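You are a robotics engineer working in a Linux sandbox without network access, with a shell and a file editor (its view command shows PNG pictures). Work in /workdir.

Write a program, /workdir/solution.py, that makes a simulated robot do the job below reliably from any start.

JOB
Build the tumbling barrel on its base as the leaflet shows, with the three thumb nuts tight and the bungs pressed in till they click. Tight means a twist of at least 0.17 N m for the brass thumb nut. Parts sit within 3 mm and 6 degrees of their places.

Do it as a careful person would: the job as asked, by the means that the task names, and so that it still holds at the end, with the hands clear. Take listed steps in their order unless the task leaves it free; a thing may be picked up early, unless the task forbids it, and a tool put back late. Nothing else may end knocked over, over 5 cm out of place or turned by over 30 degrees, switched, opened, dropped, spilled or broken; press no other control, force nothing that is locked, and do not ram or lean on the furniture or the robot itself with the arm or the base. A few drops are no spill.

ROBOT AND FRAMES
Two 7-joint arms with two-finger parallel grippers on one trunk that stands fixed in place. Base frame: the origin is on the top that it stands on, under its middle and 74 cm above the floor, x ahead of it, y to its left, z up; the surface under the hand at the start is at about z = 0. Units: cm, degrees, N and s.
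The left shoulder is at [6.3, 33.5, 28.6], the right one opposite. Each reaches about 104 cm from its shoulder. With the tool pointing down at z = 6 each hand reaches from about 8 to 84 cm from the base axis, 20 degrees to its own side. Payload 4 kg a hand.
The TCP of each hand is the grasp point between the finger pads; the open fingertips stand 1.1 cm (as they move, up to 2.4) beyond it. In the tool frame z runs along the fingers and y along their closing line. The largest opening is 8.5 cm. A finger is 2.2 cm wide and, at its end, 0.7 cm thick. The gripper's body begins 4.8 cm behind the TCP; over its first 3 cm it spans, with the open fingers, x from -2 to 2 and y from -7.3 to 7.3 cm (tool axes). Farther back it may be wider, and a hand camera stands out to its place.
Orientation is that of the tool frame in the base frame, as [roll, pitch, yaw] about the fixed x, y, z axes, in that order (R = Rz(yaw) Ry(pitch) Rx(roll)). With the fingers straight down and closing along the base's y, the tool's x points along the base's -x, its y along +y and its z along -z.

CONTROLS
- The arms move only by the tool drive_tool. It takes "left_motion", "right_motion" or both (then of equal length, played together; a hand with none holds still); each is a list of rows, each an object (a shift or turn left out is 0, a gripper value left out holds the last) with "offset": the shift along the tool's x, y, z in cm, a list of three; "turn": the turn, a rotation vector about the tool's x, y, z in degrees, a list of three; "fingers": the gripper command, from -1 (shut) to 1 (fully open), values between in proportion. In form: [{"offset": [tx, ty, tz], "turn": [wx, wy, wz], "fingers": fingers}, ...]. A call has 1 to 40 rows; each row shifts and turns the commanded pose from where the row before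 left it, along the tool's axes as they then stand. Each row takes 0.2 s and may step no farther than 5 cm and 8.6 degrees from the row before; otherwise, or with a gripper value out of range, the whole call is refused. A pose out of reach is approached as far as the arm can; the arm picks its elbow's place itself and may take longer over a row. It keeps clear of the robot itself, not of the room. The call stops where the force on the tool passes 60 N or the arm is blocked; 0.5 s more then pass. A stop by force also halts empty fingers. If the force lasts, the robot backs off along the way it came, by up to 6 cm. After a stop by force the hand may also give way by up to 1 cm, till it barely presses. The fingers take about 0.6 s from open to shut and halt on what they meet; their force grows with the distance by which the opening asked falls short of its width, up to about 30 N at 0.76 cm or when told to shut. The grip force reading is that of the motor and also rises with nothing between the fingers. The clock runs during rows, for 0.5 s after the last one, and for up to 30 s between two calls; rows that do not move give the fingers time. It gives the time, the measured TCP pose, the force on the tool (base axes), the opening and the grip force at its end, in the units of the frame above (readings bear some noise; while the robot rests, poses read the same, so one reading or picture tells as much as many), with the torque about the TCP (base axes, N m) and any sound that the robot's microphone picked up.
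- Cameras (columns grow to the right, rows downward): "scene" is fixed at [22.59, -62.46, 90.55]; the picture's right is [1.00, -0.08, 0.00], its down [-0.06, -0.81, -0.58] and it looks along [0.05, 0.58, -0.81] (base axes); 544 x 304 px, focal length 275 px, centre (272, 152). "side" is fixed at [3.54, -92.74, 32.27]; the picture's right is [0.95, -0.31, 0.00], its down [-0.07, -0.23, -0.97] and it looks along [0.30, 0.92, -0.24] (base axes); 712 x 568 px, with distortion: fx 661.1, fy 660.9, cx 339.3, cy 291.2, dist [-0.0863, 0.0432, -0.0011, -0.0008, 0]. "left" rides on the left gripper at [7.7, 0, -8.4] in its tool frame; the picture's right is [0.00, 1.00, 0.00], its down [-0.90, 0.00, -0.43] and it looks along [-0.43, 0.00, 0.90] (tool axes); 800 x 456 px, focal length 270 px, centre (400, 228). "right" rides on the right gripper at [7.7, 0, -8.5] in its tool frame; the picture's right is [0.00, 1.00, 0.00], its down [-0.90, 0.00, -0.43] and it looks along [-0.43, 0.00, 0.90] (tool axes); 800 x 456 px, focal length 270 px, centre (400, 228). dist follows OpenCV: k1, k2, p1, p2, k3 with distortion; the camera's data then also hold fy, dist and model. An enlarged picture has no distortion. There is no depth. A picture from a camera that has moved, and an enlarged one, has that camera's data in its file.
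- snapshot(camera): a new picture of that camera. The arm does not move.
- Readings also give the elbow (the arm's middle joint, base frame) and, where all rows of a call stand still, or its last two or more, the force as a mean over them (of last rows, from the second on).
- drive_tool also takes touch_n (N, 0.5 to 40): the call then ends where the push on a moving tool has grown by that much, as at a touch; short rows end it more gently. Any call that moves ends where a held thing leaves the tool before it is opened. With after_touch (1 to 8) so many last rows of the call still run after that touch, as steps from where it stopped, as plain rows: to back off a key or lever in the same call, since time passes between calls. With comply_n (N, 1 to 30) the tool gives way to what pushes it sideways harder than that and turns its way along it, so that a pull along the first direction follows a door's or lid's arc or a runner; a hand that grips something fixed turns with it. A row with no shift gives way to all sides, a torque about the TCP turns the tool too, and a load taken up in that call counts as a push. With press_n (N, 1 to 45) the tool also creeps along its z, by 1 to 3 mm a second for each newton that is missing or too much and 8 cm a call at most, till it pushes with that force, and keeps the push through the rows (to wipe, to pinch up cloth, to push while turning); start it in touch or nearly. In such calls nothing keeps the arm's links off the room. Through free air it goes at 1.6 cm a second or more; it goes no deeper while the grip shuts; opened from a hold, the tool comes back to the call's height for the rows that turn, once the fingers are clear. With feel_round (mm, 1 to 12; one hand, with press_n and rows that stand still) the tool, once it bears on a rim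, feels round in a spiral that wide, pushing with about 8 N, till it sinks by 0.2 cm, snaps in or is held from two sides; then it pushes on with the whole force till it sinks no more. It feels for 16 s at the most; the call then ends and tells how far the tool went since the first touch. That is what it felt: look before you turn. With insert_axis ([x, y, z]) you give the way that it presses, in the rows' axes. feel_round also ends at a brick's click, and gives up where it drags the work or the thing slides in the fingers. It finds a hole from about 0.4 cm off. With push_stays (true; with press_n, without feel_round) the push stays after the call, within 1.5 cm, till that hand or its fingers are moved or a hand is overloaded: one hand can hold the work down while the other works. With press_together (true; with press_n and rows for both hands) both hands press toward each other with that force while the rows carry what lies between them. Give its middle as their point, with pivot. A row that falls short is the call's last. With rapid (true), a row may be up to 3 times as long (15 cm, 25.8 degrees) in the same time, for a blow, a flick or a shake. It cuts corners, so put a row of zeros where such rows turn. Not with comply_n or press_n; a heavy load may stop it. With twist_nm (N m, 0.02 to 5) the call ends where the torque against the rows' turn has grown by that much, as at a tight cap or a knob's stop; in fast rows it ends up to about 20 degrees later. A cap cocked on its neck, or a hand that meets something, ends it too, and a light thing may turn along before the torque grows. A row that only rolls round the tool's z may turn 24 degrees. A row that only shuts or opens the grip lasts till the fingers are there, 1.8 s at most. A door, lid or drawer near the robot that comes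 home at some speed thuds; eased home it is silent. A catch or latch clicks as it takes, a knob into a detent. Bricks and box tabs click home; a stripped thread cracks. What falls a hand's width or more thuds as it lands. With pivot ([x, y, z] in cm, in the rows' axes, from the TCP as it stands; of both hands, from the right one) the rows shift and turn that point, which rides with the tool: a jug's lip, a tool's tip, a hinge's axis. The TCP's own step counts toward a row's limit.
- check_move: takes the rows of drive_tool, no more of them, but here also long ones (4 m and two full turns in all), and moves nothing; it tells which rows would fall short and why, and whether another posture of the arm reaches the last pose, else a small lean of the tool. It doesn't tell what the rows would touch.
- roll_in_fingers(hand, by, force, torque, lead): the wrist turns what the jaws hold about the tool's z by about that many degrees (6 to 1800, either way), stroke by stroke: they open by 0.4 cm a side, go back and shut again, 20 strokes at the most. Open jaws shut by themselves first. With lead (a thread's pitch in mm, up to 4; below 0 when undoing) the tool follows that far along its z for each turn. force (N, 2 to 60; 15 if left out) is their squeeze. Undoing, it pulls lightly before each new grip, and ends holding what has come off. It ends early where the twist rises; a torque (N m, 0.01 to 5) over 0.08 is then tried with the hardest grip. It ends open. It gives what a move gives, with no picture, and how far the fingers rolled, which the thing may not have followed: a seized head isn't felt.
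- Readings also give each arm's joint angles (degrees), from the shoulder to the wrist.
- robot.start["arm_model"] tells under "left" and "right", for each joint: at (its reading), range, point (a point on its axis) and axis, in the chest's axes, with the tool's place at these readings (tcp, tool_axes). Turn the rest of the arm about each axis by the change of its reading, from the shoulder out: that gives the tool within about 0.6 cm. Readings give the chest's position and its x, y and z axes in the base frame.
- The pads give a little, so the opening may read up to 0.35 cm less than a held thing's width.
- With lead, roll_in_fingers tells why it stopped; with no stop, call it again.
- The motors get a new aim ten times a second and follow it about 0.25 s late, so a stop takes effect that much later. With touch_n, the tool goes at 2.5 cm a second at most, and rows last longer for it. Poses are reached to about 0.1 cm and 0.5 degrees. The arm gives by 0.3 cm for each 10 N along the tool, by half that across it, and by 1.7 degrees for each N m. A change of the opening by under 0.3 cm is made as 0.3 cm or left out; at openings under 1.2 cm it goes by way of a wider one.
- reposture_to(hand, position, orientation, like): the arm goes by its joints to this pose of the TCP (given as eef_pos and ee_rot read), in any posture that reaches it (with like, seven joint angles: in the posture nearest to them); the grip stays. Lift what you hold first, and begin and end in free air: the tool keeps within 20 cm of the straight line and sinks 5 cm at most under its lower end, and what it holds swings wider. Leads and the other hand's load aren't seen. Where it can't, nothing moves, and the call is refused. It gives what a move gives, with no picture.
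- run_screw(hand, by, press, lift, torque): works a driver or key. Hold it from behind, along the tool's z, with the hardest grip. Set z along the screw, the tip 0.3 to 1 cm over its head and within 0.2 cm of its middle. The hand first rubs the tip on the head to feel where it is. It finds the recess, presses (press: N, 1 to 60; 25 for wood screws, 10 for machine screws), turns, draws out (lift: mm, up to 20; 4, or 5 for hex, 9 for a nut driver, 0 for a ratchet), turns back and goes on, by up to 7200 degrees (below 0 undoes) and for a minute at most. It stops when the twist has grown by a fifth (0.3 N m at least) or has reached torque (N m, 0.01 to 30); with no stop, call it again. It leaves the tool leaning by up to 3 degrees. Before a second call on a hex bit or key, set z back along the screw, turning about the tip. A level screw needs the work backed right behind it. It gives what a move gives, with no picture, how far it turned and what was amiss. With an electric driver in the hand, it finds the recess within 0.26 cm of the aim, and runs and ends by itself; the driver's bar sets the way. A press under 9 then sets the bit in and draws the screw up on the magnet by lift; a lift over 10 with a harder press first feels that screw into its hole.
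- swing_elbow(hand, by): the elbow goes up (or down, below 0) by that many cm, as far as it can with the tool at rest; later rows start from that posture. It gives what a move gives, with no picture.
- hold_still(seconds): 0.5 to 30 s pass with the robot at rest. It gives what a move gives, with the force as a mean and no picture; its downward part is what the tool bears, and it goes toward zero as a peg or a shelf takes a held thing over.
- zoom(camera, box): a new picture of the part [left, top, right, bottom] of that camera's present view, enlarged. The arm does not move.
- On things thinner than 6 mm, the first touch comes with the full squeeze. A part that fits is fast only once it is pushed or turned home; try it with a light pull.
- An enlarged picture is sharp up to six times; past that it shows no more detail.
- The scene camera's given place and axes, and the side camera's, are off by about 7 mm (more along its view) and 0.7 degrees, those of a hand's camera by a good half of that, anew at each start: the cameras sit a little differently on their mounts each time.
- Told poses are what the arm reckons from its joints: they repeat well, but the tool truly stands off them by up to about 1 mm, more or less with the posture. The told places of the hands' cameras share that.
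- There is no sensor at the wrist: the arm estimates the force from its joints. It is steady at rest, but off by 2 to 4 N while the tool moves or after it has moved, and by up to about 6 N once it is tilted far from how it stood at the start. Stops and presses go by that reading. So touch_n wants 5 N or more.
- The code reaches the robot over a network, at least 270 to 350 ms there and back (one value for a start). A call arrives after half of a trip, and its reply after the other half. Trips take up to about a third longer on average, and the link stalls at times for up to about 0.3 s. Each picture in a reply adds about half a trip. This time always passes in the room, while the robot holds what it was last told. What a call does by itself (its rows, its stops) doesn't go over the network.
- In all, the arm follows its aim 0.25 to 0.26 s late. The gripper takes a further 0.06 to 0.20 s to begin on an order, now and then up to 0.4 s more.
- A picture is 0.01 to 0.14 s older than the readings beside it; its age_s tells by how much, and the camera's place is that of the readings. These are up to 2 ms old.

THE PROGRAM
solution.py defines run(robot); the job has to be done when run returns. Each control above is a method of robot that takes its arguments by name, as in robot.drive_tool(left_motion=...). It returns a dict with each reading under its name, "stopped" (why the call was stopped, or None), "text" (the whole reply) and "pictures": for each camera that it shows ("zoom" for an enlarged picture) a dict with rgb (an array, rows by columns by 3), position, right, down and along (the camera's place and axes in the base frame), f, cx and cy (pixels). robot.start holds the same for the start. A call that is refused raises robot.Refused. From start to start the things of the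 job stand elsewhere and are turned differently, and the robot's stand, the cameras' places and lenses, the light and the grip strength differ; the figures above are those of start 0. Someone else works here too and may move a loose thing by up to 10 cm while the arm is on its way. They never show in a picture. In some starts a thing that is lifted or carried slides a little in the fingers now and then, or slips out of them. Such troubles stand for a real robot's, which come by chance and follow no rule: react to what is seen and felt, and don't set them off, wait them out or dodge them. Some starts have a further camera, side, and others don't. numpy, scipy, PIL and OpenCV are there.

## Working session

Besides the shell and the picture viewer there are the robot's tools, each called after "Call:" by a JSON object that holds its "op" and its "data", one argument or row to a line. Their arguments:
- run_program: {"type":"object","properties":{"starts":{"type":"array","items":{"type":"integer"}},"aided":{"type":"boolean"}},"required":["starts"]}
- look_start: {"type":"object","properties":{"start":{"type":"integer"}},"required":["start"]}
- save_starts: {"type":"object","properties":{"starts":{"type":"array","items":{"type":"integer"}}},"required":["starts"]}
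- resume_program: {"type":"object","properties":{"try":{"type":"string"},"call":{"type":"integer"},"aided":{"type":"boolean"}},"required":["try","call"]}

Start 0 reads:
clock: 0.0
left_eef_pos: [44.02, 40.08, 26.53]
left_ee_rot: [-180.0, 0.0, -180.0]
left_ft_force: [0.0, 0.0, 0.0]
left_torque: [0.0, 0.0, 0.0]
left_opening: 8.52
left_grip_force: 0.0
left_joint angles: [32.4, 18.1, 57.0, 100.7, -16.1, 69.9, -151.1]
left_elbow: [17.89, 26.41, 68.4]
right_eef_pos: [37.67, -0.08, 32.32]
right_ee_rot: [179.9, 0.1, 179.9]
right_ft_force: [0.0, 0.0, 0.0]
right_torque: [0.0, 0.0, 0.0]
right_opening: 8.52
right_grip_force: 0.1
right_joint angles: [45.7, 20.2, -0.3, 78.5, 0.1, 81.1, 133.9]
right_elbow: [16.51, -23.0, 68.11]
chest position: [-0.01, -0.01, 28.59]
chest axes: [[1.0, -0.0002, 0.0], [0.0002, 1.0, 0.0], [0.0, 0.0, 1.0]]
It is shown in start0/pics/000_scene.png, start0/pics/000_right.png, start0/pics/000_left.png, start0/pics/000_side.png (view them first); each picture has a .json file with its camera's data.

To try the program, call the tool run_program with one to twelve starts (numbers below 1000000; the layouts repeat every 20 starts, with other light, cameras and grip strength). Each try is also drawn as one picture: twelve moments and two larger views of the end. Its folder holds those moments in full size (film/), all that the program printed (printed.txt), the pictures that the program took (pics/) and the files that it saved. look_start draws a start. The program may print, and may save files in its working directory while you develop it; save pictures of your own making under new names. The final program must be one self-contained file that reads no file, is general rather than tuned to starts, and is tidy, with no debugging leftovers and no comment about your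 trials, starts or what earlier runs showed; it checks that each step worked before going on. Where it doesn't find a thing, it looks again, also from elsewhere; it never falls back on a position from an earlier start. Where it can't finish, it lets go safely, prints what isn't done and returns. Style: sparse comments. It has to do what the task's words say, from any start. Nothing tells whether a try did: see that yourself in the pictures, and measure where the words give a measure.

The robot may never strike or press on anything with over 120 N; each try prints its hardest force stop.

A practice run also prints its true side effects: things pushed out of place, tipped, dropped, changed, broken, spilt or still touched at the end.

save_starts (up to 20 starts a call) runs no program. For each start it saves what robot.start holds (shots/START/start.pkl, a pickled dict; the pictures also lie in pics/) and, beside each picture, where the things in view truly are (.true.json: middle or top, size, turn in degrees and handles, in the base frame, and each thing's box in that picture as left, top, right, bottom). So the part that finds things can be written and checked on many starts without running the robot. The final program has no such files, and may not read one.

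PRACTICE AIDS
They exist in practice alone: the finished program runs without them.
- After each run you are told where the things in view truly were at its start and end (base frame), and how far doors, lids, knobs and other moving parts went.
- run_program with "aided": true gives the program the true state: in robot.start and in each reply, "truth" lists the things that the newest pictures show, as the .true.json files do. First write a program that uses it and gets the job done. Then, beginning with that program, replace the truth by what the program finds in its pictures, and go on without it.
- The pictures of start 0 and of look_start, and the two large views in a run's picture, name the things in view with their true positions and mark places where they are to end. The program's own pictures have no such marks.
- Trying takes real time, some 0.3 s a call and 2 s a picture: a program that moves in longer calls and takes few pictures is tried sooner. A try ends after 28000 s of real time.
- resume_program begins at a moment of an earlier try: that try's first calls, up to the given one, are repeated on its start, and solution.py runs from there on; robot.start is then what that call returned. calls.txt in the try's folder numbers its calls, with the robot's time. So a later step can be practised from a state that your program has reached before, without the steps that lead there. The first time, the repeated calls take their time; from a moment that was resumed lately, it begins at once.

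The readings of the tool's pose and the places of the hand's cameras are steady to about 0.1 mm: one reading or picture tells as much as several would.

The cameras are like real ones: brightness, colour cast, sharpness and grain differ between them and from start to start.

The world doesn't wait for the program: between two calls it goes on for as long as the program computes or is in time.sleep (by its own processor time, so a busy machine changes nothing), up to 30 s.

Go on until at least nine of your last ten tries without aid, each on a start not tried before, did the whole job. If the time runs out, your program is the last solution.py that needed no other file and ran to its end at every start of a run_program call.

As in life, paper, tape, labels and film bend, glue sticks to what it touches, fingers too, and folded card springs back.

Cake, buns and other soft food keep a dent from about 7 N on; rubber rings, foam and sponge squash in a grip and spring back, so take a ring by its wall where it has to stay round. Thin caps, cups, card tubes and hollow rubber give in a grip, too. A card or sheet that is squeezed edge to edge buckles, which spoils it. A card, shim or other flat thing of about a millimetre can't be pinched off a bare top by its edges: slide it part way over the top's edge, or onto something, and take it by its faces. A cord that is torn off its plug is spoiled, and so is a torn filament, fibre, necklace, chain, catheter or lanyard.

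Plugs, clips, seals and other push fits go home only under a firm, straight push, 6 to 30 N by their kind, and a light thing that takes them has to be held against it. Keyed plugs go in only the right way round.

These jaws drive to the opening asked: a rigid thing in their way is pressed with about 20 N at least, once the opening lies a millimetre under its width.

```bash
cd /workdir; ls -laR . | head -50; cat start0/pics/*.json; nproc; free -g; python3 -c "import cv2, scipy, numpy; print(cv2.__version__, scipy.__version__, numpy.__version__)"
```

```text
.:
total 16
drwxr-xr-x  4 agent agent 4096 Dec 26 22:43 .
drwxr-xr-x 22 root  root  4096 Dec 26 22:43 ..
drwxr-xr-x  2 agent agent 4096 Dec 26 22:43 pics
drwxr-xr-x  3 agent agent 4096 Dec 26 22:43 start0

./pics:
total 8
drwxr-xr-x 2 agent agent 4096 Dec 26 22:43 .
drwxr-xr-x 4 agent agent 4096 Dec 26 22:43 ..

./start0:
total 12
drwxr-xr-x 3 agent agent 4096 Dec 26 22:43 .
drwxr-xr-x 4 agent agent 4096 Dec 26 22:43 ..
drwxr-xr-x 2 agent agent 4096 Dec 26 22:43 pics

./start0/pics:
total 1948
drwxr-xr-x 2 agent agent   4096 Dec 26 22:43 .
drwxr-xr-x 3 agent agent   4096 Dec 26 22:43 ..
-rw-r--r-- 1 agent agent    186 Jan  1  1970 000_left.json
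-rw-r--r-- 1 agent agent 591416 Jan  1  1970 000_left.png
-rw-r--r-- 1 agent agent    192 Jan  1  1970 000_right.json
-rw-r--r-- 1 agent agent 531716 Jan  1  1970 000_right.png
-rw-r--r-- 1 agent agent    195 Jan  1  1970 000_scene.json
-rw-r--r-- 1 agent agent 221695 Jan  1  1970 000_scene.png
-rw-r--r-- 1 agent agent    273 Jan  1  1970 000_side.json
-rw-r--r-- 1 agent agent 617628 Jan  1  1970 000_side.png
{"position": [36.3, 40.1, 35.02], "right": [-0.0007, 1.0, 0.001], "down": [0.9024, 0.0002, 0.431], "along": [0.431, 0.0012, -0.9024], "f": 270.5, "cx": 400.0, "cy": 228.0, "age_s": 0.03}{"position": [29.94, -0.08, 40.81], "right": [0.0007, 1.0, 0.0035], "down": [0.9018, -0.0021, 0.4321], "along": [0.4321, 0.0028, -0.9018], "f": 270.5, "cx": 400.0, "cy": 228.0, "age_s": 0.049}{"position": [22.59, -62.46, 90.55], "right": [0.9969, -0.0788, 0.0], "down": [-0.0639, -0.8087, -0.5848], "along": [0.0461, 0.5829, -0.8112], "f": 275.2, "cx": 272.0, "cy": 152.0, "age_s": 0.12}{"position": [3.54, -92.74, 32.27], "right": [0.9515, -0.3075, 0.0], "down": [-0.0735, -0.2273, -0.971], "along": [0.2986, 0.924, -0.2389], "f": 661.1, "cx": 339.3, "cy": 291.2, "fy": 660.9, "dist": [-0.0863, 0.0432, -0.0011, -0.0008, 0], "model": "radial", "age_s": 0.081}2
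               total        used        free      shared  buff/cache   available
Mem:               3           0           3           0           0           3
Swap:              0           0           0
4.12.0 1.16.1 2.3.5
```

View /workdir/start0/pics/000_scene.png

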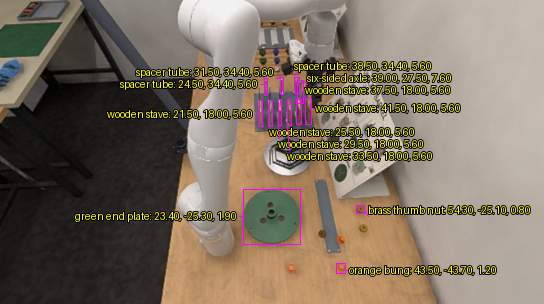

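View /workdir/start0/pics/000_right.png

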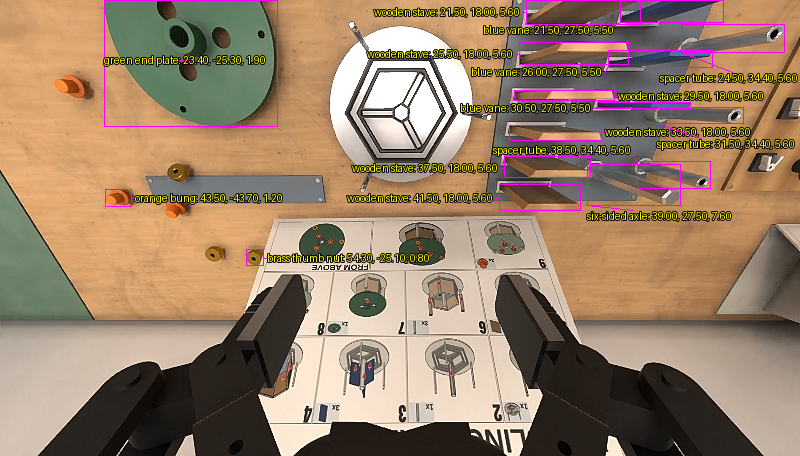

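View /workdir/start0/pics/000_left.png

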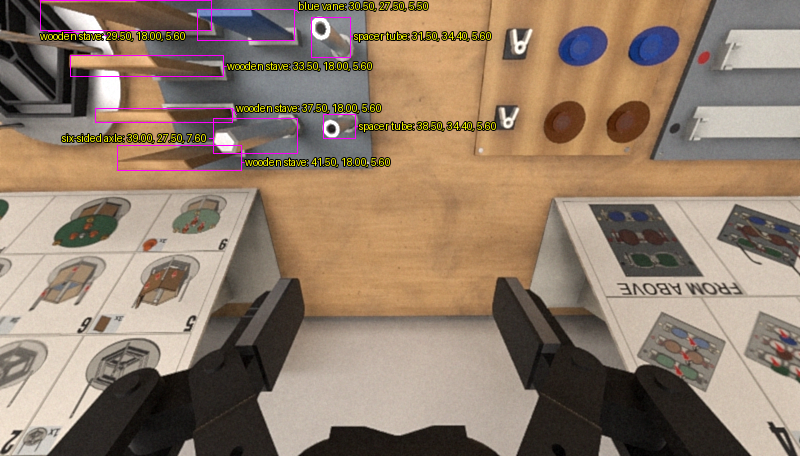

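View /workdir/start0/pics/000_side.png

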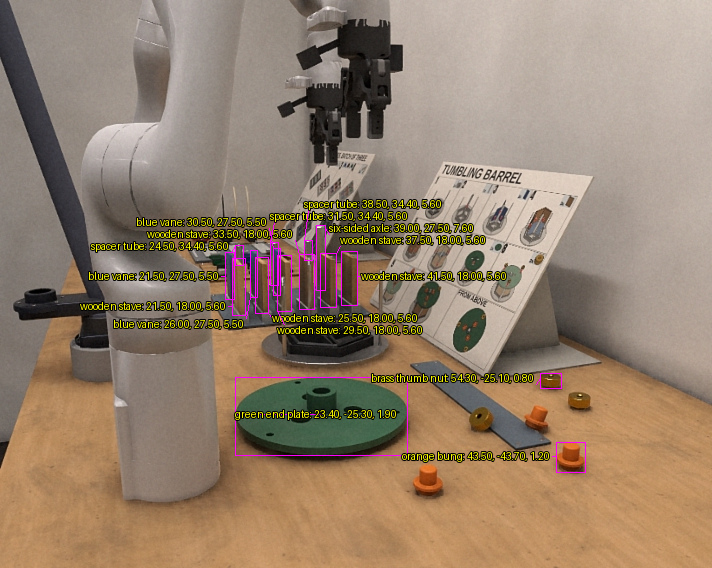

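Call:
{"op": "save_starts", "data": {
  "starts": [0,1,2,3,4,5,6,7,8,9,10,11,12,13,14,15,16,17,18,19]
}}

```text
shots/0: start.pkl, pics/000_scene.true.json, pics/000_right.true.json, pics/000_left.true.json, pics/000_side.true.json
shots/1: start.pkl, pics/000_scene.true.json, pics/000_right.true.json, pics/000_left.true.json, pics/000_side.true.json
shots/2: start.pkl, pics/000_scene.true.json, pics/000_right.true.json, pics/000_left.true.json, pics/000_side.true.json
shots/3: start.pkl, pics/000_scene.true.json, pics/000_right.true.json, pics/000_left.true.json, pics/000_side.true.json
shots/4: start.pkl, pics/000_scene.true.json, pics/000_right.true.json, pics/000_left.true.json, pics/000_side.true.json
shots/5: start.pkl, pics/000_scene.true.json, pics/000_right.true.json, pics/000_left.true.json, pics/000_side.true.json
shots/6: start.pkl, pics/000_scene.true.json, pics/000_right.true.json, pics/000_left.true.json, pics/000_side.true.json
shots/7: start.pkl, pics/000_scene.true.json, pics/000_right.true.json, pics/000_left.true.json, pics/000_side.true.json
shots/8: start.pkl, pics/000_scene.true.json, pics/000_right.true.json, pics/000_left.true.json, pics/000_side.true.json
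shots/9: start.pkl, pics/000_scene.true.json, pics/000_right.true.json, pics/000_left.true.json, pics/000_side.true.json
shots/10: start.pkl, pics/000_scene.true.json, pics/000_right.true.json, pics/000_left.true.json, pics/000_side.true.json
shots/11: start.pkl, pics/000_scene.true.json, pics/000_right.true.json, pics/000_left.true.json, pics/000_side.true.json
shots/12: start.pkl, pics/000_scene.true.json, pics/000_right.true.json, pics/000_left.true.json, pics/000_side.true.json
shots/13: start.pkl, pics/000_scene.true.json, pics/000_right.true.json, pics/000_left.true.json, pics/000_side.true.json
shots/14: start.pkl, pics/000_scene.true.json, pics/000_right.true.json, pics/000_left.true.json, pics/000_side.true.json
shots/15: start.pkl, pics/000_scene.true.json, pics/000_right.true.json, pics/000_left.true.json, pics/000_side.true.json
shots/16: start.pkl, pics/000_scene.true.json, pics/000_right.true.json, pics/000_left.true.json, pics/000_side.true.json
shots/17: start.pkl, pics/000_scene.true.json, pics/000_right.true.json, pics/000_left.true.json, pics/000_side.true.json
shots/18: start.pkl, pics/000_scene.true.json, pics/000_right.true.json, pics/000_left.true.json, pics/000_side.true.json
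shots/19: start.pkl, pics/000_scene.true.json, pics/000_right.true.json, pics/000_left.true.json, pics/000_side.true.json
```

```bash
cd /workdir; ls shots/0 shots/0/pics; for f in shots/0/pics/*.true.json; do echo $f; cat $f; echo; done; python3 -c "
import pickle
d=pickle.load(open('shots/0/start.pkl','rb'))
for k,v in d.items():
    if k!='pictures': print(k, repr(v)[:3000])
print({k:list(v.keys()) for k,v in d['pictures'].items()})
"
```

```text
shots/0:
pics
start.pkl

shots/0/pics:
000_left.json
000_left.png
000_left.true.json
000_right.json
000_right.png
000_right.true.json
000_scene.json
000_scene.png
000_scene.true.json
000_side.json
000_side.png
000_side.true.json
shots/0/pics/000_left.true.json
{"time_s": 0.0, "things": [{"name": "wooden stave", "centre": [21.5, 18.0, 5.6], "size": [6.8, 0.8, 10.0], "yaw": -90.0, "tilt": 0, "foot_top_z": [0.6, 10.6]}, {"name": "wooden stave", "centre": [25.5, 18.0, 5.6], "size": [6.8, 0.8, 10.0], "yaw": -90.0, "tilt": 0, "foot_top_z": [0.6, 10.6]}, {"name": "wooden stave", "centre": [29.5, 18.0, 5.6], "size": [6.8, 0.8, 10.0], "yaw": -90.0, "tilt": 0, "foot_top_z": [0.6, 10.6], "box": [40, 0, 211, 30]}, {"name": "wooden stave", "centre": [33.5, 18.0, 5.6], "size": [6.8, 0.8, 10.0], "yaw": -90.0, "tilt": 0, "foot_top_z": [0.6, 10.6], "box": [70, 55, 223, 76]}, {"name": "wooden stave", "centre": [37.5, 18.0, 5.6], "size": [6.8, 0.8, 10.0], "yaw": -90.0, "tilt": 0, "foot_top_z": [0.6, 10.6], "box": [95, 108, 232, 122]}, {"name": "wooden stave", "centre": [41.5, 18.0, 5.6], "size": [6.8, 0.8, 10.0], "yaw": -90.0, "tilt": 0, "foot_top_z": [0.6, 10.6], "box": [117, 145, 241, 170]}, {"name": "blue vane", "centre": [21.5, 27.5, 5.5], "size": [4.0, 0.5, 9.8], "yaw": -90.0, "tilt": 0, "foot_top_z": [0.6, 10.4]}, {"name": "blue vane",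 "centre": [26.0, 27.5, 5.5], "size": [4.0, 0.5, 9.8], "yaw": -90.0, "tilt": 0, "foot_top_z": [0.6, 10.4]}, {"name": "blue vane", "centre": [30.5, 27.5, 5.5], "size": [4.0, 0.5, 9.8], "yaw": -90.0, "tilt": 0, "foot_top_z": [0.6, 10.4], "box": [197, 9, 294, 40]}, {"name": "six-sided axle", "centre": [39.0, 27.5, 7.6], "size": [1.8, 1.6, 14.0], "yaw": -90.0, "tilt": 0, "foot_top_z": [0.6, 14.6], "box": [213, 118, 297, 153]}, {"name": "spacer tube", "centre": [24.5, 34.4, 5.6], "size": [1.4, 1.4, 10.0], "yaw": -90.0, "tilt": 0, "foot_top_z": [0.6, 10.6]}, {"name": "spacer tube", "centre": [31.5, 34.4, 5.6], "size": [1.4, 1.4, 10.0], "yaw": -90.0, "tilt": 0, "foot_top_z": [0.6, 10.6], "box": [311, 17, 350, 57]}, {"name": "spacer tube", "centre": [38.5, 34.4, 5.6], "size": [1.4, 1.4, 10.0], "yaw": -90.0, "tilt": 0, "foot_top_z": [0.6, 10.6], "box": [323, 114, 355, 138]}, {"name": "green end plate", "centre": [23.4, -25.3, 1.9], "size": [19.4, 19.4, 3.8], "yaw": -86.0, "tilt": 0, "foot_top_z": [0.0, 3.8]}, {"name": "brass thumb nut", "centre": [54.3, -25.1, 0.8], "size": [2.5, 2.5, 1.5], "yaw": 86.0, "tilt": 0, "foot_top_z": [0.0, 1.5]}, {"name": "orange bung", "centre": [43.5, -43.7, 1.2], "size": [2.7, 2.7, 2.4], "yaw": 137.0, "tilt": 0, "foot_top_z": [0.0, 2.4]}]}
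shots/0/pics/000_right.true.json
{"time_s": 0.0, "things": [{"name": "wooden stave", "centre": [21.5, 18.0, 5.6], "size": [6.8, 0.8, 10.0], "yaw": -90.0, "tilt": 0, "foot_top_z": [0.6, 10.6], "box": [526, 0, 640, 24]}, {"name": "wooden stave", "centre": [25.5, 18.0, 5.6], "size": [6.8, 0.8, 10.0], "yaw": -90.0, "tilt": 0, "foot_top_z": [0.6, 10.6], "box": [519, 42, 628, 64]}, {"name": "wooden stave", "centre": [29.5, 18.0, 5.6], "size": [6.8, 0.8, 10.0], "yaw": -90.0, "tilt": 0, "foot_top_z": [0.6, 10.6], "box": [514, 90, 614, 100]}, {"name": "wooden stave", "centre": [33.5, 18.0, 5.6], "size": [6.8, 0.8, 10.0], "yaw": -90.0, "tilt": 0, "foot_top_z": [0.6, 10.6], "box": [509, 125, 601, 140]}, {"name": "wooden stave", "centre": [37.5, 18.0, 5.6], "size": [6.8, 0.8, 10.0], "yaw": -90.0, "tilt": 0, "foot_top_z": [0.6, 10.6], "box": [504, 156, 590, 177]}, {"name": "wooden stave", "centre": [41.5, 18.0, 5.6], "size": [6.8, 0.8, 10.0], "yaw": -90.0, "tilt": 0, "foot_top_z": [0.6, 10.6], "box": [499, 184, 580, 210]}, {"name": "blue vane", "centre": [21.5, 27.5, 5.5], "size": [4.0, 0.5, 9.8], "yaw": -90.0, "tilt": 0, "foot_top_z": [0.6, 10.4], "box": [620, 0, 723, 22]}, {"name": "blue vane", "centre": [26.0, 27.5, 5.5], "size": [4.0, 0.5, 9.8], "yaw": -90.0, "tilt": 0, "foot_top_z": [0.6, 10.4], "box": [608, 50, 712, 67]}, {"name": "blue vane", "centre": [30.5, 27.5, 5.5], "size": [4.0, 0.5, 9.8], "yaw": -90.0, "tilt": 0, "foot_top_z": [0.6, 10.4], "box": [597, 102, 690, 108]}, {"name": "six-sided axle", "centre": [39.0, 27.5, 7.6], "size": [1.8, 1.6, 14.0], "yaw": -90.0, "tilt": 0, "foot_top_z": [0.6, 14.6], "box": [587, 164, 680, 205]}, {"name": "spacer tube", "centre": [24.5, 34.4, 5.6], "size": [1.4, 1.4, 10.0], "yaw": -90.0, "tilt": 0, "foot_top_z": [0.6, 10.6], "box": [681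, 24, 784, 52]}, {"name": "spacer tube", "centre": [31.5, 34.4, 5.6], "size": [1.4, 1.4, 10.0], "yaw": -90.0, "tilt": 0, "foot_top_z": [0.6, 10.6], "box": [657, 107, 743, 123]}, {"name": "spacer tube", "centre": [38.5, 34.4, 5.6], "size": [1.4, 1.4, 10.0], "yaw": -90.0, "tilt": 0, "foot_top_z": [0.6, 10.6], "box": [637, 161, 710, 188]}, {"name": "green end plate", "centre": [23.4, -25.3, 1.9], "size": [19.4, 19.4, 3.8], "yaw": -86.0, "tilt": 0, "foot_top_z": [0.0, 3.8], "box": [104, 0, 277, 126]}, {"name": "brass thumb nut", "centre": [54.3, -25.1, 0.8], "size": [2.5, 2.5, 1.5], "yaw": 86.0, "tilt": 0, "foot_top_z": [0.0, 1.5], "box": [246, 249, 263, 265]}, {"name": "orange bung", "centre": [43.5, -43.7, 1.2], "size": [2.7, 2.7, 2.4], "yaw": 137.0, "tilt": 0, "foot_top_z": [0.0, 2.4], "box": [105, 189, 131, 206]}]}
shots/0/pics/000_scene.true.json
{"time_s": 0.0, "things": [{"name": "wooden stave", "centre": [21.5, 18.0, 5.6], "size": [6.8, 0.8, 10.0], "yaw": -90.0, "tilt": 0, "foot_top_z": [0.6, 10.6], "box": [259, 100, 262, 126]}, {"name": "wooden stave", "centre": [25.5, 18.0, 5.6], "size": [6.8, 0.8, 10.0], "yaw": -90.0, "tilt": 0, "foot_top_z": [0.6, 10.6], "box": [269, 100, 272, 126]}, {"name": "wooden stave", "centre": [29.5, 18.0, 5.6], "size": [6.8, 0.8, 10.0], "yaw": -90.0, "tilt": 0, "foot_top_z": [0.6, 10.6], "box": [278, 99, 281, 125]}, {"name": "wooden stave", "centre": [33.5, 18.0, 5.6], "size": [6.8, 0.8, 10.0], "yaw": -90.0, "tilt": 0, "foot_top_z": [0.6, 10.6], "box": [287, 99, 291, 125]}, {"name": "wooden stave", "centre": [37.5, 18.0, 5.6], "size": [6.8, 0.8, 10.0], "yaw": -90.0, "tilt": 0, "foot_top_z": [0.6, 10.6], "box": [296, 99, 301, 124]}, {"name": "wooden stave", "centre": [41.5, 18.0, 5.6], "size": [6.8, 0.8, 10.0], "yaw": -90.0, "tilt": 0, "foot_top_z":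 [0.6, 10.6], "box": [305, 98, 311, 124]}, {"name": "blue vane", "centre": [21.5, 27.5, 5.5], "size": [4.0, 0.5, 9.8], "yaw": -90.0, "tilt": 0, "foot_top_z": [0.6, 10.4]}, {"name": "blue vane", "centre": [26.0, 27.5, 5.5], "size": [4.0, 0.5, 9.8], "yaw": -90.0, "tilt": 0, "foot_top_z": [0.6, 10.4]}, {"name": "blue vane", "centre": [30.5, 27.5, 5.5], "size": [4.0, 0.5, 9.8], "yaw": -90.0, "tilt": 0, "foot_top_z": [0.6, 10.4]}, {"name": "six-sided axle", "centre": [39.0, 27.5, 7.6], "size": [1.8, 1.6, 14.0], "yaw": -90.0, "tilt": 0, "foot_top_z": [0.6, 14.6], "box": [297, 80, 303, 103]}, {"name": "spacer tube", "centre": [24.5, 34.4, 5.6], "size": [1.4, 1.4, 10.0], "yaw": -90.0, "tilt": 0, "foot_top_z": [0.6, 10.6], "box": [264, 78, 267, 95]}, {"name": "spacer tube", "centre": [31.5, 34.4, 5.6], "size": [1.4, 1.4, 10.0], "yaw": -90.0, "tilt": 0, "foot_top_z": [0.6, 10.6], "box": [280, 77, 283, 94]}, {"name": "spacer tube", "centre": [38.5, 34.4, 5.6], "size": [1.4, 1.4, 10.0], "yaw": -90.0, "tilt": 0, "foot_top_z": [0.6, 10.6], "box": [294, 77, 299, 93]}, {"name": "green end plate", "centre": [23.4, -25.3, 1.9], "size": [19.4, 19.4, 3.8], "yaw": -86.0, "tilt": 0, "foot_top_z": [0.0, 3.8], "box": [243, 189, 300, 244]}, {"name": "brass thumb nut", "centre": [54.3, -25.1, 0.8], "size": [2.5, 2.5, 1.5], "yaw": 86.0, "tilt": 0, "foot_top_z": [0.0, 1.5], "box": [356, 205, 364, 213]}, {"name": "orange bung", "centre": [43.5, -43.7, 1.2], "size": [2.7, 2.7, 2.4], "yaw": 137.0, "tilt": 0, "foot_top_z": [0.0, 2.4], "box": [336, 263, 345, 273]}]}
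shots/0/pics/000_side.true.json
{"time_s": 0.0, "things": [{"name": "wooden stave", "centre": [21.5, 18.0, 5.6], "size": [6.8, 0.8, 10.0], "yaw": -90.0, "tilt": 0, "foot_top_z": [0.6, 10.6], "box": [232, 258, 245, 315]}, {"name": "wooden stave", "centre": [25.5, 18.0, 5.6], "size": [6.8, 0.8, 10.0], "yaw": -90.0, "tilt": 0, "foot_top_z": [0.6, 10.6], "box": [255, 257, 268, 313]}, {"name": "wooden stave", "centre": [29.5, 18.0, 5.6], "size": [6.8, 0.8, 10.0], "yaw": -90.0, "tilt": 0, "foot_top_z": [0.6, 10.6], "box": [277, 255, 291, 311]}, {"name": "wooden stave", "centre": [33.5, 18.0, 5.6], "size": [6.8, 0.8, 10.0], "yaw": -90.0, "tilt": 0, "foot_top_z": [0.6, 10.6], "box": [299, 254, 314, 309]}, {"name": "wooden stave", "centre": [37.5, 18.0, 5.6], "size": [6.8, 0.8, 10.0], "yaw": -90.0, "tilt": 0, "foot_top_z": [0.6, 10.6], "box": [320, 253, 336, 307]}, {"name": "wooden stave", "centre": [41.5, 18.0, 5.6], "size": [6.8, 0.8, 10.0], "yaw": -90.0, "tilt": 0, "foot_top_z": [0.6, 10.6], "box": [341, 251, 357, 305]}, {"name": "blue vane", "centre": [21.5, 27.5, 5.5], "size": [4.0, 0.5, 9.8], "yaw": -90.0, "tilt": 0, "foot_top_z": [0.6, 10.4], "box": [225, 252, 234, 299]}, {"name": "blue vane", "centre": [26.0, 27.5, 5.5], "size": [4.0, 0.5, 9.8], "yaw": -90.0, "tilt": 0, "foot_top_z": [0.6, 10.4], "box": [250, 250, 257, 297]}, {"name": "blue vane", "centre": [30.5, 27.5, 5.5], "size": [4.0, 0.5, 9.8], "yaw": -90.0, "tilt": 0, "foot_top_z": [0.6, 10.4], "box": [273, 248, 280, 295]}, {"name": "six-sided axle", "centre": [39.0, 27.5, 7.6], "size": [1.8, 1.6, 14.0], "yaw": -90.0, "tilt": 0, "foot_top_z": [0.6, 14.6], "box": [316, 225, 325, 290]}, {"name": "spacer tube", "centre": [24.5, 34.4, 5.6], "size": [1.4, 1.4, 10.0], "yaw": -90.0, "tilt": 0, "foot_top_z": [0.6, 10.6], "box":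 [235, 245, 243, 265]}, {"name": "spacer tube", "centre": [31.5, 34.4, 5.6], "size": [1.4, 1.4, 10.0], "yaw": -90.0, "tilt": 0, "foot_top_z": [0.6, 10.6], "box": [270, 242, 278, 285]}, {"name": "spacer tube", "centre": [38.5, 34.4, 5.6], "size": [1.4, 1.4, 10.0], "yaw": -90.0, "tilt": 0, "foot_top_z": [0.6, 10.6], "box": [304, 240, 312, 260]}, {"name": "green end plate", "centre": [23.4, -25.3, 1.9], "size": [19.4, 19.4, 3.8], "yaw": -86.0, "tilt": 0, "foot_top_z": [0.0, 3.8], "box": [235, 377, 407, 455]}, {"name": "brass thumb nut", "centre": [54.3, -25.1, 0.8], "size": [2.5, 2.5, 1.5], "yaw": 86.0, "tilt": 0, "foot_top_z": [0.0, 1.5], "box": [540, 373, 561, 388]}, {"name": "orange bung", "centre": [43.5, -43.7, 1.2], "size": [2.7, 2.7, 2.4], "yaw": 137.0, "tilt": 0, "foot_top_z": [0.0, 2.4], "box": [556, 442, 585, 472]}]}
stopped None
text 'clock: 0.0\nleft_eef_pos: [44.02, 40.08, 26.53]\nleft_ee_rot: [-180.0, 0.0, -180.0]\nleft_ft_force: [0.0, 0.0, 0.0]\nleft_torque: [0.0, 0.0, 0.0]\nleft_opening: 8.52\nleft_grip_force: 0.0\nleft_joint angles: [32.4, 18.1, 57.0, 100.7, -16.1, 69.9, -151.1]\nleft_elbow: [17.89, 26.41, 68.4]\nright_eef_pos: [37.67, -0.08, 32.32]\nright_ee_rot: [179.9, 0.1, 179.9]\nright_ft_force: [0.0, 0.0, 0.0]\nright_torque: [0.0, 0.0, 0.0]\nright_opening: 8.52\nright_grip_force: 0.1\nright_joint angles: [45.7, 20.2, -0.3, 78.5, 0.1, 81.1, 133.9]\nright_elbow: [16.51, -23.0, 68.11]\nchest position: [-0.01, -0.01, 28.59]\nchest axes: [[1.0, -0.0002, 0.0], [0.0002, 1.0, 0.0], [0.0, 0.0, 1.0]]'
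clock 0.0
left_eef_pos [44.02, 40.08, 26.53]
left_ee_rot [-180.0, 0.0, -180.0]
left_ft_force [0.0, 0.0, 0.0]
left_torque [0.0, 0.0, 0.0]
left_opening 8.52
left_grip_force 0.0
left_joint angles [32.4, 18.1, 57.0, 100.7, -16.1, 69.9, -151.1]
left_elbow [17.89, 26.41, 68.4]
right_eef_pos [37.67, -0.08, 32.32]
right_ee_rot [179.9, 0.1, 179.9]
right_ft_force [0.0, 0.0, 0.0]
right_torque [0.0, 0.0, 0.0]
right_opening 8.52
right_grip_force 0.1
right_joint angles [45.7, 20.2, -0.3, 78.5, 0.1, 81.1, 133.9]
right_elbow [16.51, -23.0, 68.11]
chest position [-0.01, -0.01, 28.59]
chest axes [[1.0, -0.0002, 0.0], [0.0002, 1.0, 0.0], [0.0, 0.0, 1.0]]
arm_model {'left': {'at': [32.43, 18.09, 57.01, 100.72, -16.12, 69.94, -151.1], 'range': [[-175.0, 175.0], [-126.0, 126.0], [-175.0, 175.0], [2.0, 145.0], [-175.0, 175.0], [-117.0, 117.0], [-175.0, 175.0]], 'point': [[6.0, 33.0, -12.83], [6.29, 33.45, 0.0], [12.14, 30.49, 20.0], [17.9, 26.42, 39.83], [35.29, 35.31, 32.52], [44.01, 40.11, 28.89], [44.02, 40.09, 12.14]], 'axis': [[0.0, 0.0, -1.0], [0.5362, 0.8441, 0.0], [0.2621, -0.1665, 0.9506], [-0.381, 0.8871, 0.2605], [0.8224, 0.4539, -0.3429], [-0.4833, 0.8755, -0.0003], [0.0003, -0.0001, -1.0]], 'slides': [False, False, False, False, False, False, False], 'tcp': [44.03, 40.09, -2.06], 'tool_axes': [[-1.0, -0.0001, -0.0003], [-0.0001, 1.0, -0.0001], [0.0003, -0.0001, -1.0]]}, 'right': {'at': [45.73, 20.23, -0.29, 78.51, 0.09, 81.11, 133.93], 'range': [[-175.0, 175.0], [-126.0, 126.0], [-175.0, 175.0], [2.0, 145.0], [-175.0, 175.0], [-117.0, 117.0], [-175.0, 175.0]], 'point': [[6.0, -33.0, -12.83], [6.38, -33.38, 0.0], [11.92, -28.61, 19.74], [16.54, -22.96, 39.48], [30.39, -7.69, 36.31], [37.65, -0.14, 34.7], [37.66, -0.1, 17.96]], 'axis': [[0.0, 0.0, 1.0], [-0.716, 0.6981, 0.0], [-0.2414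, -0.2477, -0.9383], [-0.7194, 0.6946, 0.0018], [-0.6863, -0.7112, 0.1521], [-0.7196, 0.6944, 0.0002], [-0.0016, -0.002, 1.0]], 'slides': [False, False, False, False, False, False, False], 'tcp': [37.68, -0.07, 3.75], 'tool_axes': [[-1.0, 0.0009, -0.0016], [0.0009, 1.0, 0.002], [0.0016, 0.002, -1.0]]}}
{'scene': ['position', 'right', 'down', 'along', 'f', 'cx', 'cy', 'age_s', 'rgb'], 'right': ['position', 'right', 'down', 'along', 'f', 'cx', 'cy', 'age_s', 'rgb'], 'left': ['position', 'right', 'down', 'along', 'f', 'cx', 'cy', 'age_s', 'rgb'], 'side': ['position', 'right', 'down', 'along', 'f', 'cx', 'cy', 'fy', 'dist', 'model', 'age_s', 'rgb']}
```

```bash
cd /workdir; mkdir -p tmp; cat > tmp/mont.py <<'EOF'
import sys, cv2, numpy as np
def mont(files, cols, scale, out):
    ims=[cv2.imread(f) for f in files]
    ims=[cv2.resize(i,None,fx=scale,fy=scale,interpolation=cv2.INTER_AREA if scale<1 else cv2.INTER_CUBIC) for i in ims]
    h=max(i.shape[0] for i in ims); w=max(i.shape[1] for i in ims)
    rows=(len(ims)+cols-1)//cols
    M=np.zeros((rows*h,cols*w,3),np.uint8)
    for k,i in enumerate(ims):
        cv2.putText(i,files[k][-28:],(3,14),0,0.45,(0,255,255),1)
        M[k//cols*h:k//cols*h+i.shape[0],k%cols*w:k%cols*w+i.shape[1]]=i
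    cv2.imwrite(out,M)
if __name__=='__main__':
    mont(sys.argv[4:],int(sys.argv[2]),float(sys.argv[3]),sys.argv[1])
EOF
python3 tmp/mont.py tmp/m1.png 3 1 $(for i in 0 1 2 3 4 5 6 7 8 9 10 11; do echo shots/$i/pics/000_scene.png; done)
python3 tmp/mont.py tmp/m2.png 3 1 $(for i in 12 13 14 15 16 17 18 19; do echo shots/$i/pics/000_scene.png; done)
python3 - <<'EOF'
import pickle, json
for i in range(20):
    d=pickle.load(open(f'shots/{i}/start.pkl','rb'))
    t=json.load(open(f'shots/{i}/pics/000_scene.true.json'))
    print(i,d['left_eef_pos'],d['right_eef_pos'],d['left_ee_rot'],d['right_ee_rot'],list(d['pictures']),d['pictures']['scene']['position'],d['pictures']['scene']['f'],d['pictures']['right']['f'],d['pictures']['left']['f'],d['pictures']['right']['rgb'].shape, d['chest position'])
    print('    ',[(x['name'][-6:],x['centre'][:2],x['yaw']) for x in t['things'] if x['name'] not in ('wooden stave','blue vane','spacer tube')], [x['centre'] for x in t['things']][:1], len(t['things']))
EOF
```

```text
0 [44.02, 40.08, 26.53] [37.67, -0.08, 32.32] [-180.0, 0.0, -180.0] [179.9, 0.1, 179.9] ['scene', 'right', 'left', 'side'] [ 22.59 -62.46  90.55] 275.2 270.5 270.5 (456, 800, 3) [-0.01, -0.01, 28.59]
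     [('d axle', [39.0, 27.5], -90.0), (' plate', [23.4, -25.3], -86.0), ('mb nut', [54.3, -25.1], 86.0), ('e bung', [43.5, -43.7], 137.0)] [[21.5, 18.0, 5.6]] 16
1 [54.16, 4.2, 31.77] [45.84, -45.77, 24.76] [-180.0, 0.0, 180.0] [-180.0, 0.0, 180.0] ['scene', 'right', 'left', 'side'] [-7.8  30.44 72.11] 417.6 270.5 270.5 (456, 800, 3) [0.02, -0.01, 28.59]
     [('d axle', [44.0, -2.5], -90.0), (' plate', [22.4, -56.4], -65.0), ('mb nut', [39.7, -68.5], 93.0), ('e bung', [61.4, -57.0], 146.0)] [[26.5, -12.0, 5.6]] 16
2 [37.16, -5.61, 33.24] [41.99, -58.32, 33.63] [-180.0, 0.0, -180.0] [-180.0, 0.1, 179.9] ['scene', 'right', 'left', 'side'] [ -47.74 -147.76  101.25] 417.6 270.5 270.5 (456, 800, 3) [0.01, -0.01, 28.57]
     [('d axle', [39.0, -37.5], -90.0), (' plate', [10.9, -92.5], -129.0), ('mb nut', [29.5, -89.3], -61.0), ('e bung', [45.8, -92.9], -83.0)] [[21.5, -47.0, 5.6]] 16
3 [42.01, 18.68, 33.01] [42.62, -17.26, 34.16] [-180.0, 0.1, -180.0] [179.9, 0.0, -180.0] ['scene', 'right', 'left', 'side'] [-17.26  35.81  76.35] 417.6 270.5 270.5 (456, 800, 3) [-0.01, 0.02, 28.6]
     [('d axle', [39.0, 17.5], -90.0), (' plate', [22.9, -33.0], -98.0), ('mb nut', [39.6, -32.8], -135.0), ('e bung', [44.7, -13.0], -123.0)] [[21.5, 8.0, 5.6]] 16
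4 [37.56, 2.35, 27.7] [43.64, -54.5, 33.39] [-180.0, 0.0, -180.0] [180.0, 0.1, -180.0] ['scene', 'right', 'left', 'side'] [-3.64 21.04 92.83] 342.8 270.5 270.5 (456, 800, 3) [0.01, -0.01, 28.59]
     [('d axle', [39.0, 2.5], -90.0), (' plate', [16.9, -52.2], 20.0), ('mb nut', [32.9, -58.7], 126.0), ('e bung', [60.2, -65.8], 62.0)] [[21.5, -7.0, 5.6]] 16
5 [44.29, 31.48, 26.79] [45.09, -8.84, 24.46] [180.0, 0.0, -179.9] [-179.9, -0.1, 180.0] ['scene', 'right', 'left', 'side'] [11.08 46.56 91.13] 385.0 270.5 270.5 (456, 800, 3) [-0.01, 0.0, 28.57]
     [('d axle', [44.0, 27.5], -90.0), (' plate', [27.0, -23.6], 176.0), ('mb nut', [63.0, -27.1], 7.0), ('e bung', [49.7, 1.0], -91.0)] [[26.5, 18.0, 5.6]] 16
6 [47.19, 26.79, 33.17] [42.89, -16.62, 27.86] [179.9, -0.1, -180.0] [179.9, 0.0, 179.9] ['scene', 'right', 'left', 'side'] [   8.08 -152.7   119.35] 417.6 270.5 270.5 (456, 800, 3) [-0.02, -0.02, 28.58]
     [('d axle', [44.0, 17.5], -90.0), (' plate', [23.1, -31.4], 3.0), ('mb nut', [60.4, -43.8], 153.0), ('e bung', [56.5, -56.5], 33.0)] [[26.5, 8.0, 5.6]] 16
7 [44.37, 11.94, 24.82] [49.78, -21.82, 28.83] [-180.0, 0.0, 179.9] [179.9, 0.0, 179.9] ['scene', 'right', 'left', 'side'] [-14.6   41.68 120.62] 417.6 270.5 270.5 (456, 800, 3) [-0.0, 0.01, 28.57]
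     [('d axle', [44.0, 7.5], -90.0), (' plate', [25.6, -44.6], -10.0), ('mb nut', [53.2, -53.4], -54.0), ('e bung', [49.3, -31.0], 0.0)] [[26.5, -2.0, 5.6]] 16
8 [42.35, 17.75, 30.51] [48.42, -24.76, 32.95] [-179.9, 0.0, 179.8] [-179.9, 0.0, 179.8] ['scene', 'right', 'left', 'side'] [-18.03  37.44  83.06] 417.6 270.5 270.5 (456, 800, 3) [-0.0, 0.0, 28.6]
     [('d axle', [39.0, 17.5], -90.0), (' plate', [26.8, -33.1], 97.0), ('mb nut', [51.1, -35.2], 47.0), ('e bung', [47.6, -55.5], -34.0)] [[21.5, 8.0, 5.6]] 16
9 [54.19, 3.96, 34.21] [42.95, -42.97, 25.14] [-180.0, 0.0, 180.0] [-180.0, 0.0, -180.0] ['scene', 'right', 'left', 'side'] [-19.26  27.46  77.31] 417.6 270.5 270.5 (456, 800, 3) [0.01, 0.02, 28.58]
     [('d axle', [39.0, 2.5], -90.0), (' plate', [15.6, -52.0], 63.0), ('mb nut', [35.6, -47.7], 175.0), ('e bung', [58.1, -60.5], 1.0)] [[21.5, -7.0, 5.6]] 16
10 [40.0, 22.67, 28.65] [44.81, -10.43, 26.09] [-179.9, 0.0, 179.6] [-180.0, 0.0, 179.9] ['scene', 'right', 'left', 'side'] [-14.83  31.32  84.36] 417.6 270.5 270.5 (456, 800, 3) [-0.0, 0.02, 28.59]
     [('d axle', [44.0, 22.5], -90.0), (' plate', [30.9, -27.3], -5.0), ('mb nut', [56.4, -32.4], -137.0), ('e bung', [32.9, -54.3], -130.0)] [[26.5, 13.0, 5.6]] 16
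11 [42.07, 34.46, 33.92] [45.8, -4.17, 25.63] [180.0, 0.1, -179.9] [180.0, 0.0, 180.0] ['scene', 'right', 'left', 'side'] [  31.87 -106.07   93.01] 417.6 270.5 270.5 (456, 800, 3) [-0.0, 0.01, 28.57]
     [('d axle', [44.0, 27.5], -90.0), (' plate', [23.5, -25.3], -1.0), ('mb nut', [41.3, -19.4], 118.0), ('e bung', [27.2, -40.0], 149.0)] [[26.5, 18.0, 5.6]] 16
12 [45.62, 29.6, 25.46] [36.2, -10.22, 34.44] [-179.9, -0.1, 180.0] [-180.0, 0.0, 179.9] ['scene', 'right', 'left', 'side'] [ 0.39 42.38 87.29] 417.6 270.5 270.5 (456, 800, 3) [-0.01, -0.02, 28.59]
     [('d axle', [44.0, 17.5], -90.0), (' plate', [26.1, -37.1], 79.0), ('mb nut', [20.1, -13.3], 63.0), ('e bung', [47.2, -34.3], -156.0)] [[26.5, 8.0, 5.6]] 16
13 [34.78, 52.15, 34.82] [36.94, 7.27, 32.35] [-180.0, 0.0, -180.0] [-179.9, -0.1, 179.8] ['scene', 'right', 'left', 'side'] [ 8.78 88.76 63.74] 417.6 270.5 270.5 (456, 800, 3) [-0.0, 0.02, 28.59]
     [('d axle', [44.0, 37.5], -90.0), (' plate', [16.7, -14.8], -78.0), ('mb nut', [49.5, 18.8], 78.0), ('e bung', [38.1, -18.0], -27.0)] [[26.5, 28.0, 5.6]] 16
14 [37.55, 2.78, 28.01] [53.48, -37.36, 26.78] [-180.0, 0.0, 180.0] [-180.0, 0.1, 180.0] ['scene', 'right', 'left', 'side'] [   9.64 -106.48  117.49] 417.6 270.5 270.5 (456, 800, 3) [0.0, -0.0, 28.6]
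     [('d axle', [44.0, 7.5], -90.0), (' plate', [23.9, -49.6], 12.0), ('mb nut', [57.4, -49.0], -104.0), ('e bung', [22.4, -21.7], -71.0)] [[26.5, -2.0, 5.6]] 16
15 [48.92, 23.69, 27.39] [44.45, -11.87, 26.72] [-180.0, 0.0, 179.9] [-180.0, 0.1, 180.0] ['scene', 'right', 'left', 'side'] [ 5.33 36.92 89.29] 408.0 270.5 270.5 (456, 800, 3) [0.01, 0.0, 28.57]
     [('d axle', [44.0, 17.5], -90.0), (' plate', [30.1, -32.3], -89.0), ('mb nut', [27.2, -49.3], -21.0), ('e bung', [50.3, -48.7], 80.0)] [[26.5, 8.0, 5.6]] 16
16 [42.21, 18.41, 26.06] [48.59, -24.41, 32.98] [-180.0, 0.1, -179.9] [180.0, 0.1, 179.9] ['scene', 'right', 'left', 'side'] [ -57.16 -130.66  113.17] 417.6 270.5 270.5 (456, 800, 3) [0.01, 0.01, 28.59]
     [('d axle', [34.0, 17.5], -90.0), (' plate', [21.6, -31.3], -90.0), ('mb nut', [14.2, -51.1], 116.0), ('e bung', [39.7, -20.3], 79.0)] [[16.5, 8.0, 5.6]] 16
17 [39.14, 24.19, 29.42] [43.89, -13.84, 34.03] [-180.0, 0.0, -180.0] [180.0, -0.1, 179.9] ['scene', 'right', 'left', 'side'] [ 36.47 -93.65  75.86] 298.4 270.5 270.5 (456, 800, 3) [-0.0, 0.02, 28.58]
     [('d axle', [44.0, 17.5], -90.0), (' plate', [27.1, -42.3], 64.0), ('mb nut', [49.2, -43.6], 89.0), ('e bung', [55.0, -40.3], 0.0)] [[26.5, 8.0, 5.6]] 16
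18 [54.27, 2.36, 28.63] [51.58, -42.87, 31.41] [180.0, 0.0, 179.9] [180.0, 0.1, -179.9] ['scene', 'right', 'left', 'side'] [ 0.13 29.29 85.6 ] 353.0 270.5 270.5 (456, 800, 3) [0.0, -0.03, 28.58]
     [('d axle', [39.0, 2.5], -90.0), (' plate', [14.6, -51.5], -176.0), ('mb nut', [12.2, -27.9], 161.0), ('e bung', [51.0, -57.4], -148.0)] [[21.5, -7.0, 5.6]] 16
19 [46.58, 28.04, 29.01] [42.18, -18.35, 31.68] [-179.9, 0.1, -179.9] [-180.0, 0.0, -179.9] ['scene', 'right', 'left', 'side'] [-8.07 31.93 84.04] 417.6 270.5 270.5 (456, 800, 3) [0.01, 0.01, 28.59]
     [('d axle', [44.0, 17.5], -90.0), (' plate', [23.6, -34.9], 166.0), ('mb nut', [29.3, -54.6], 31.0), ('e bung', [63.9, -41.5], 124.0)] [[26.5, 8.0, 5.6]] 16
```

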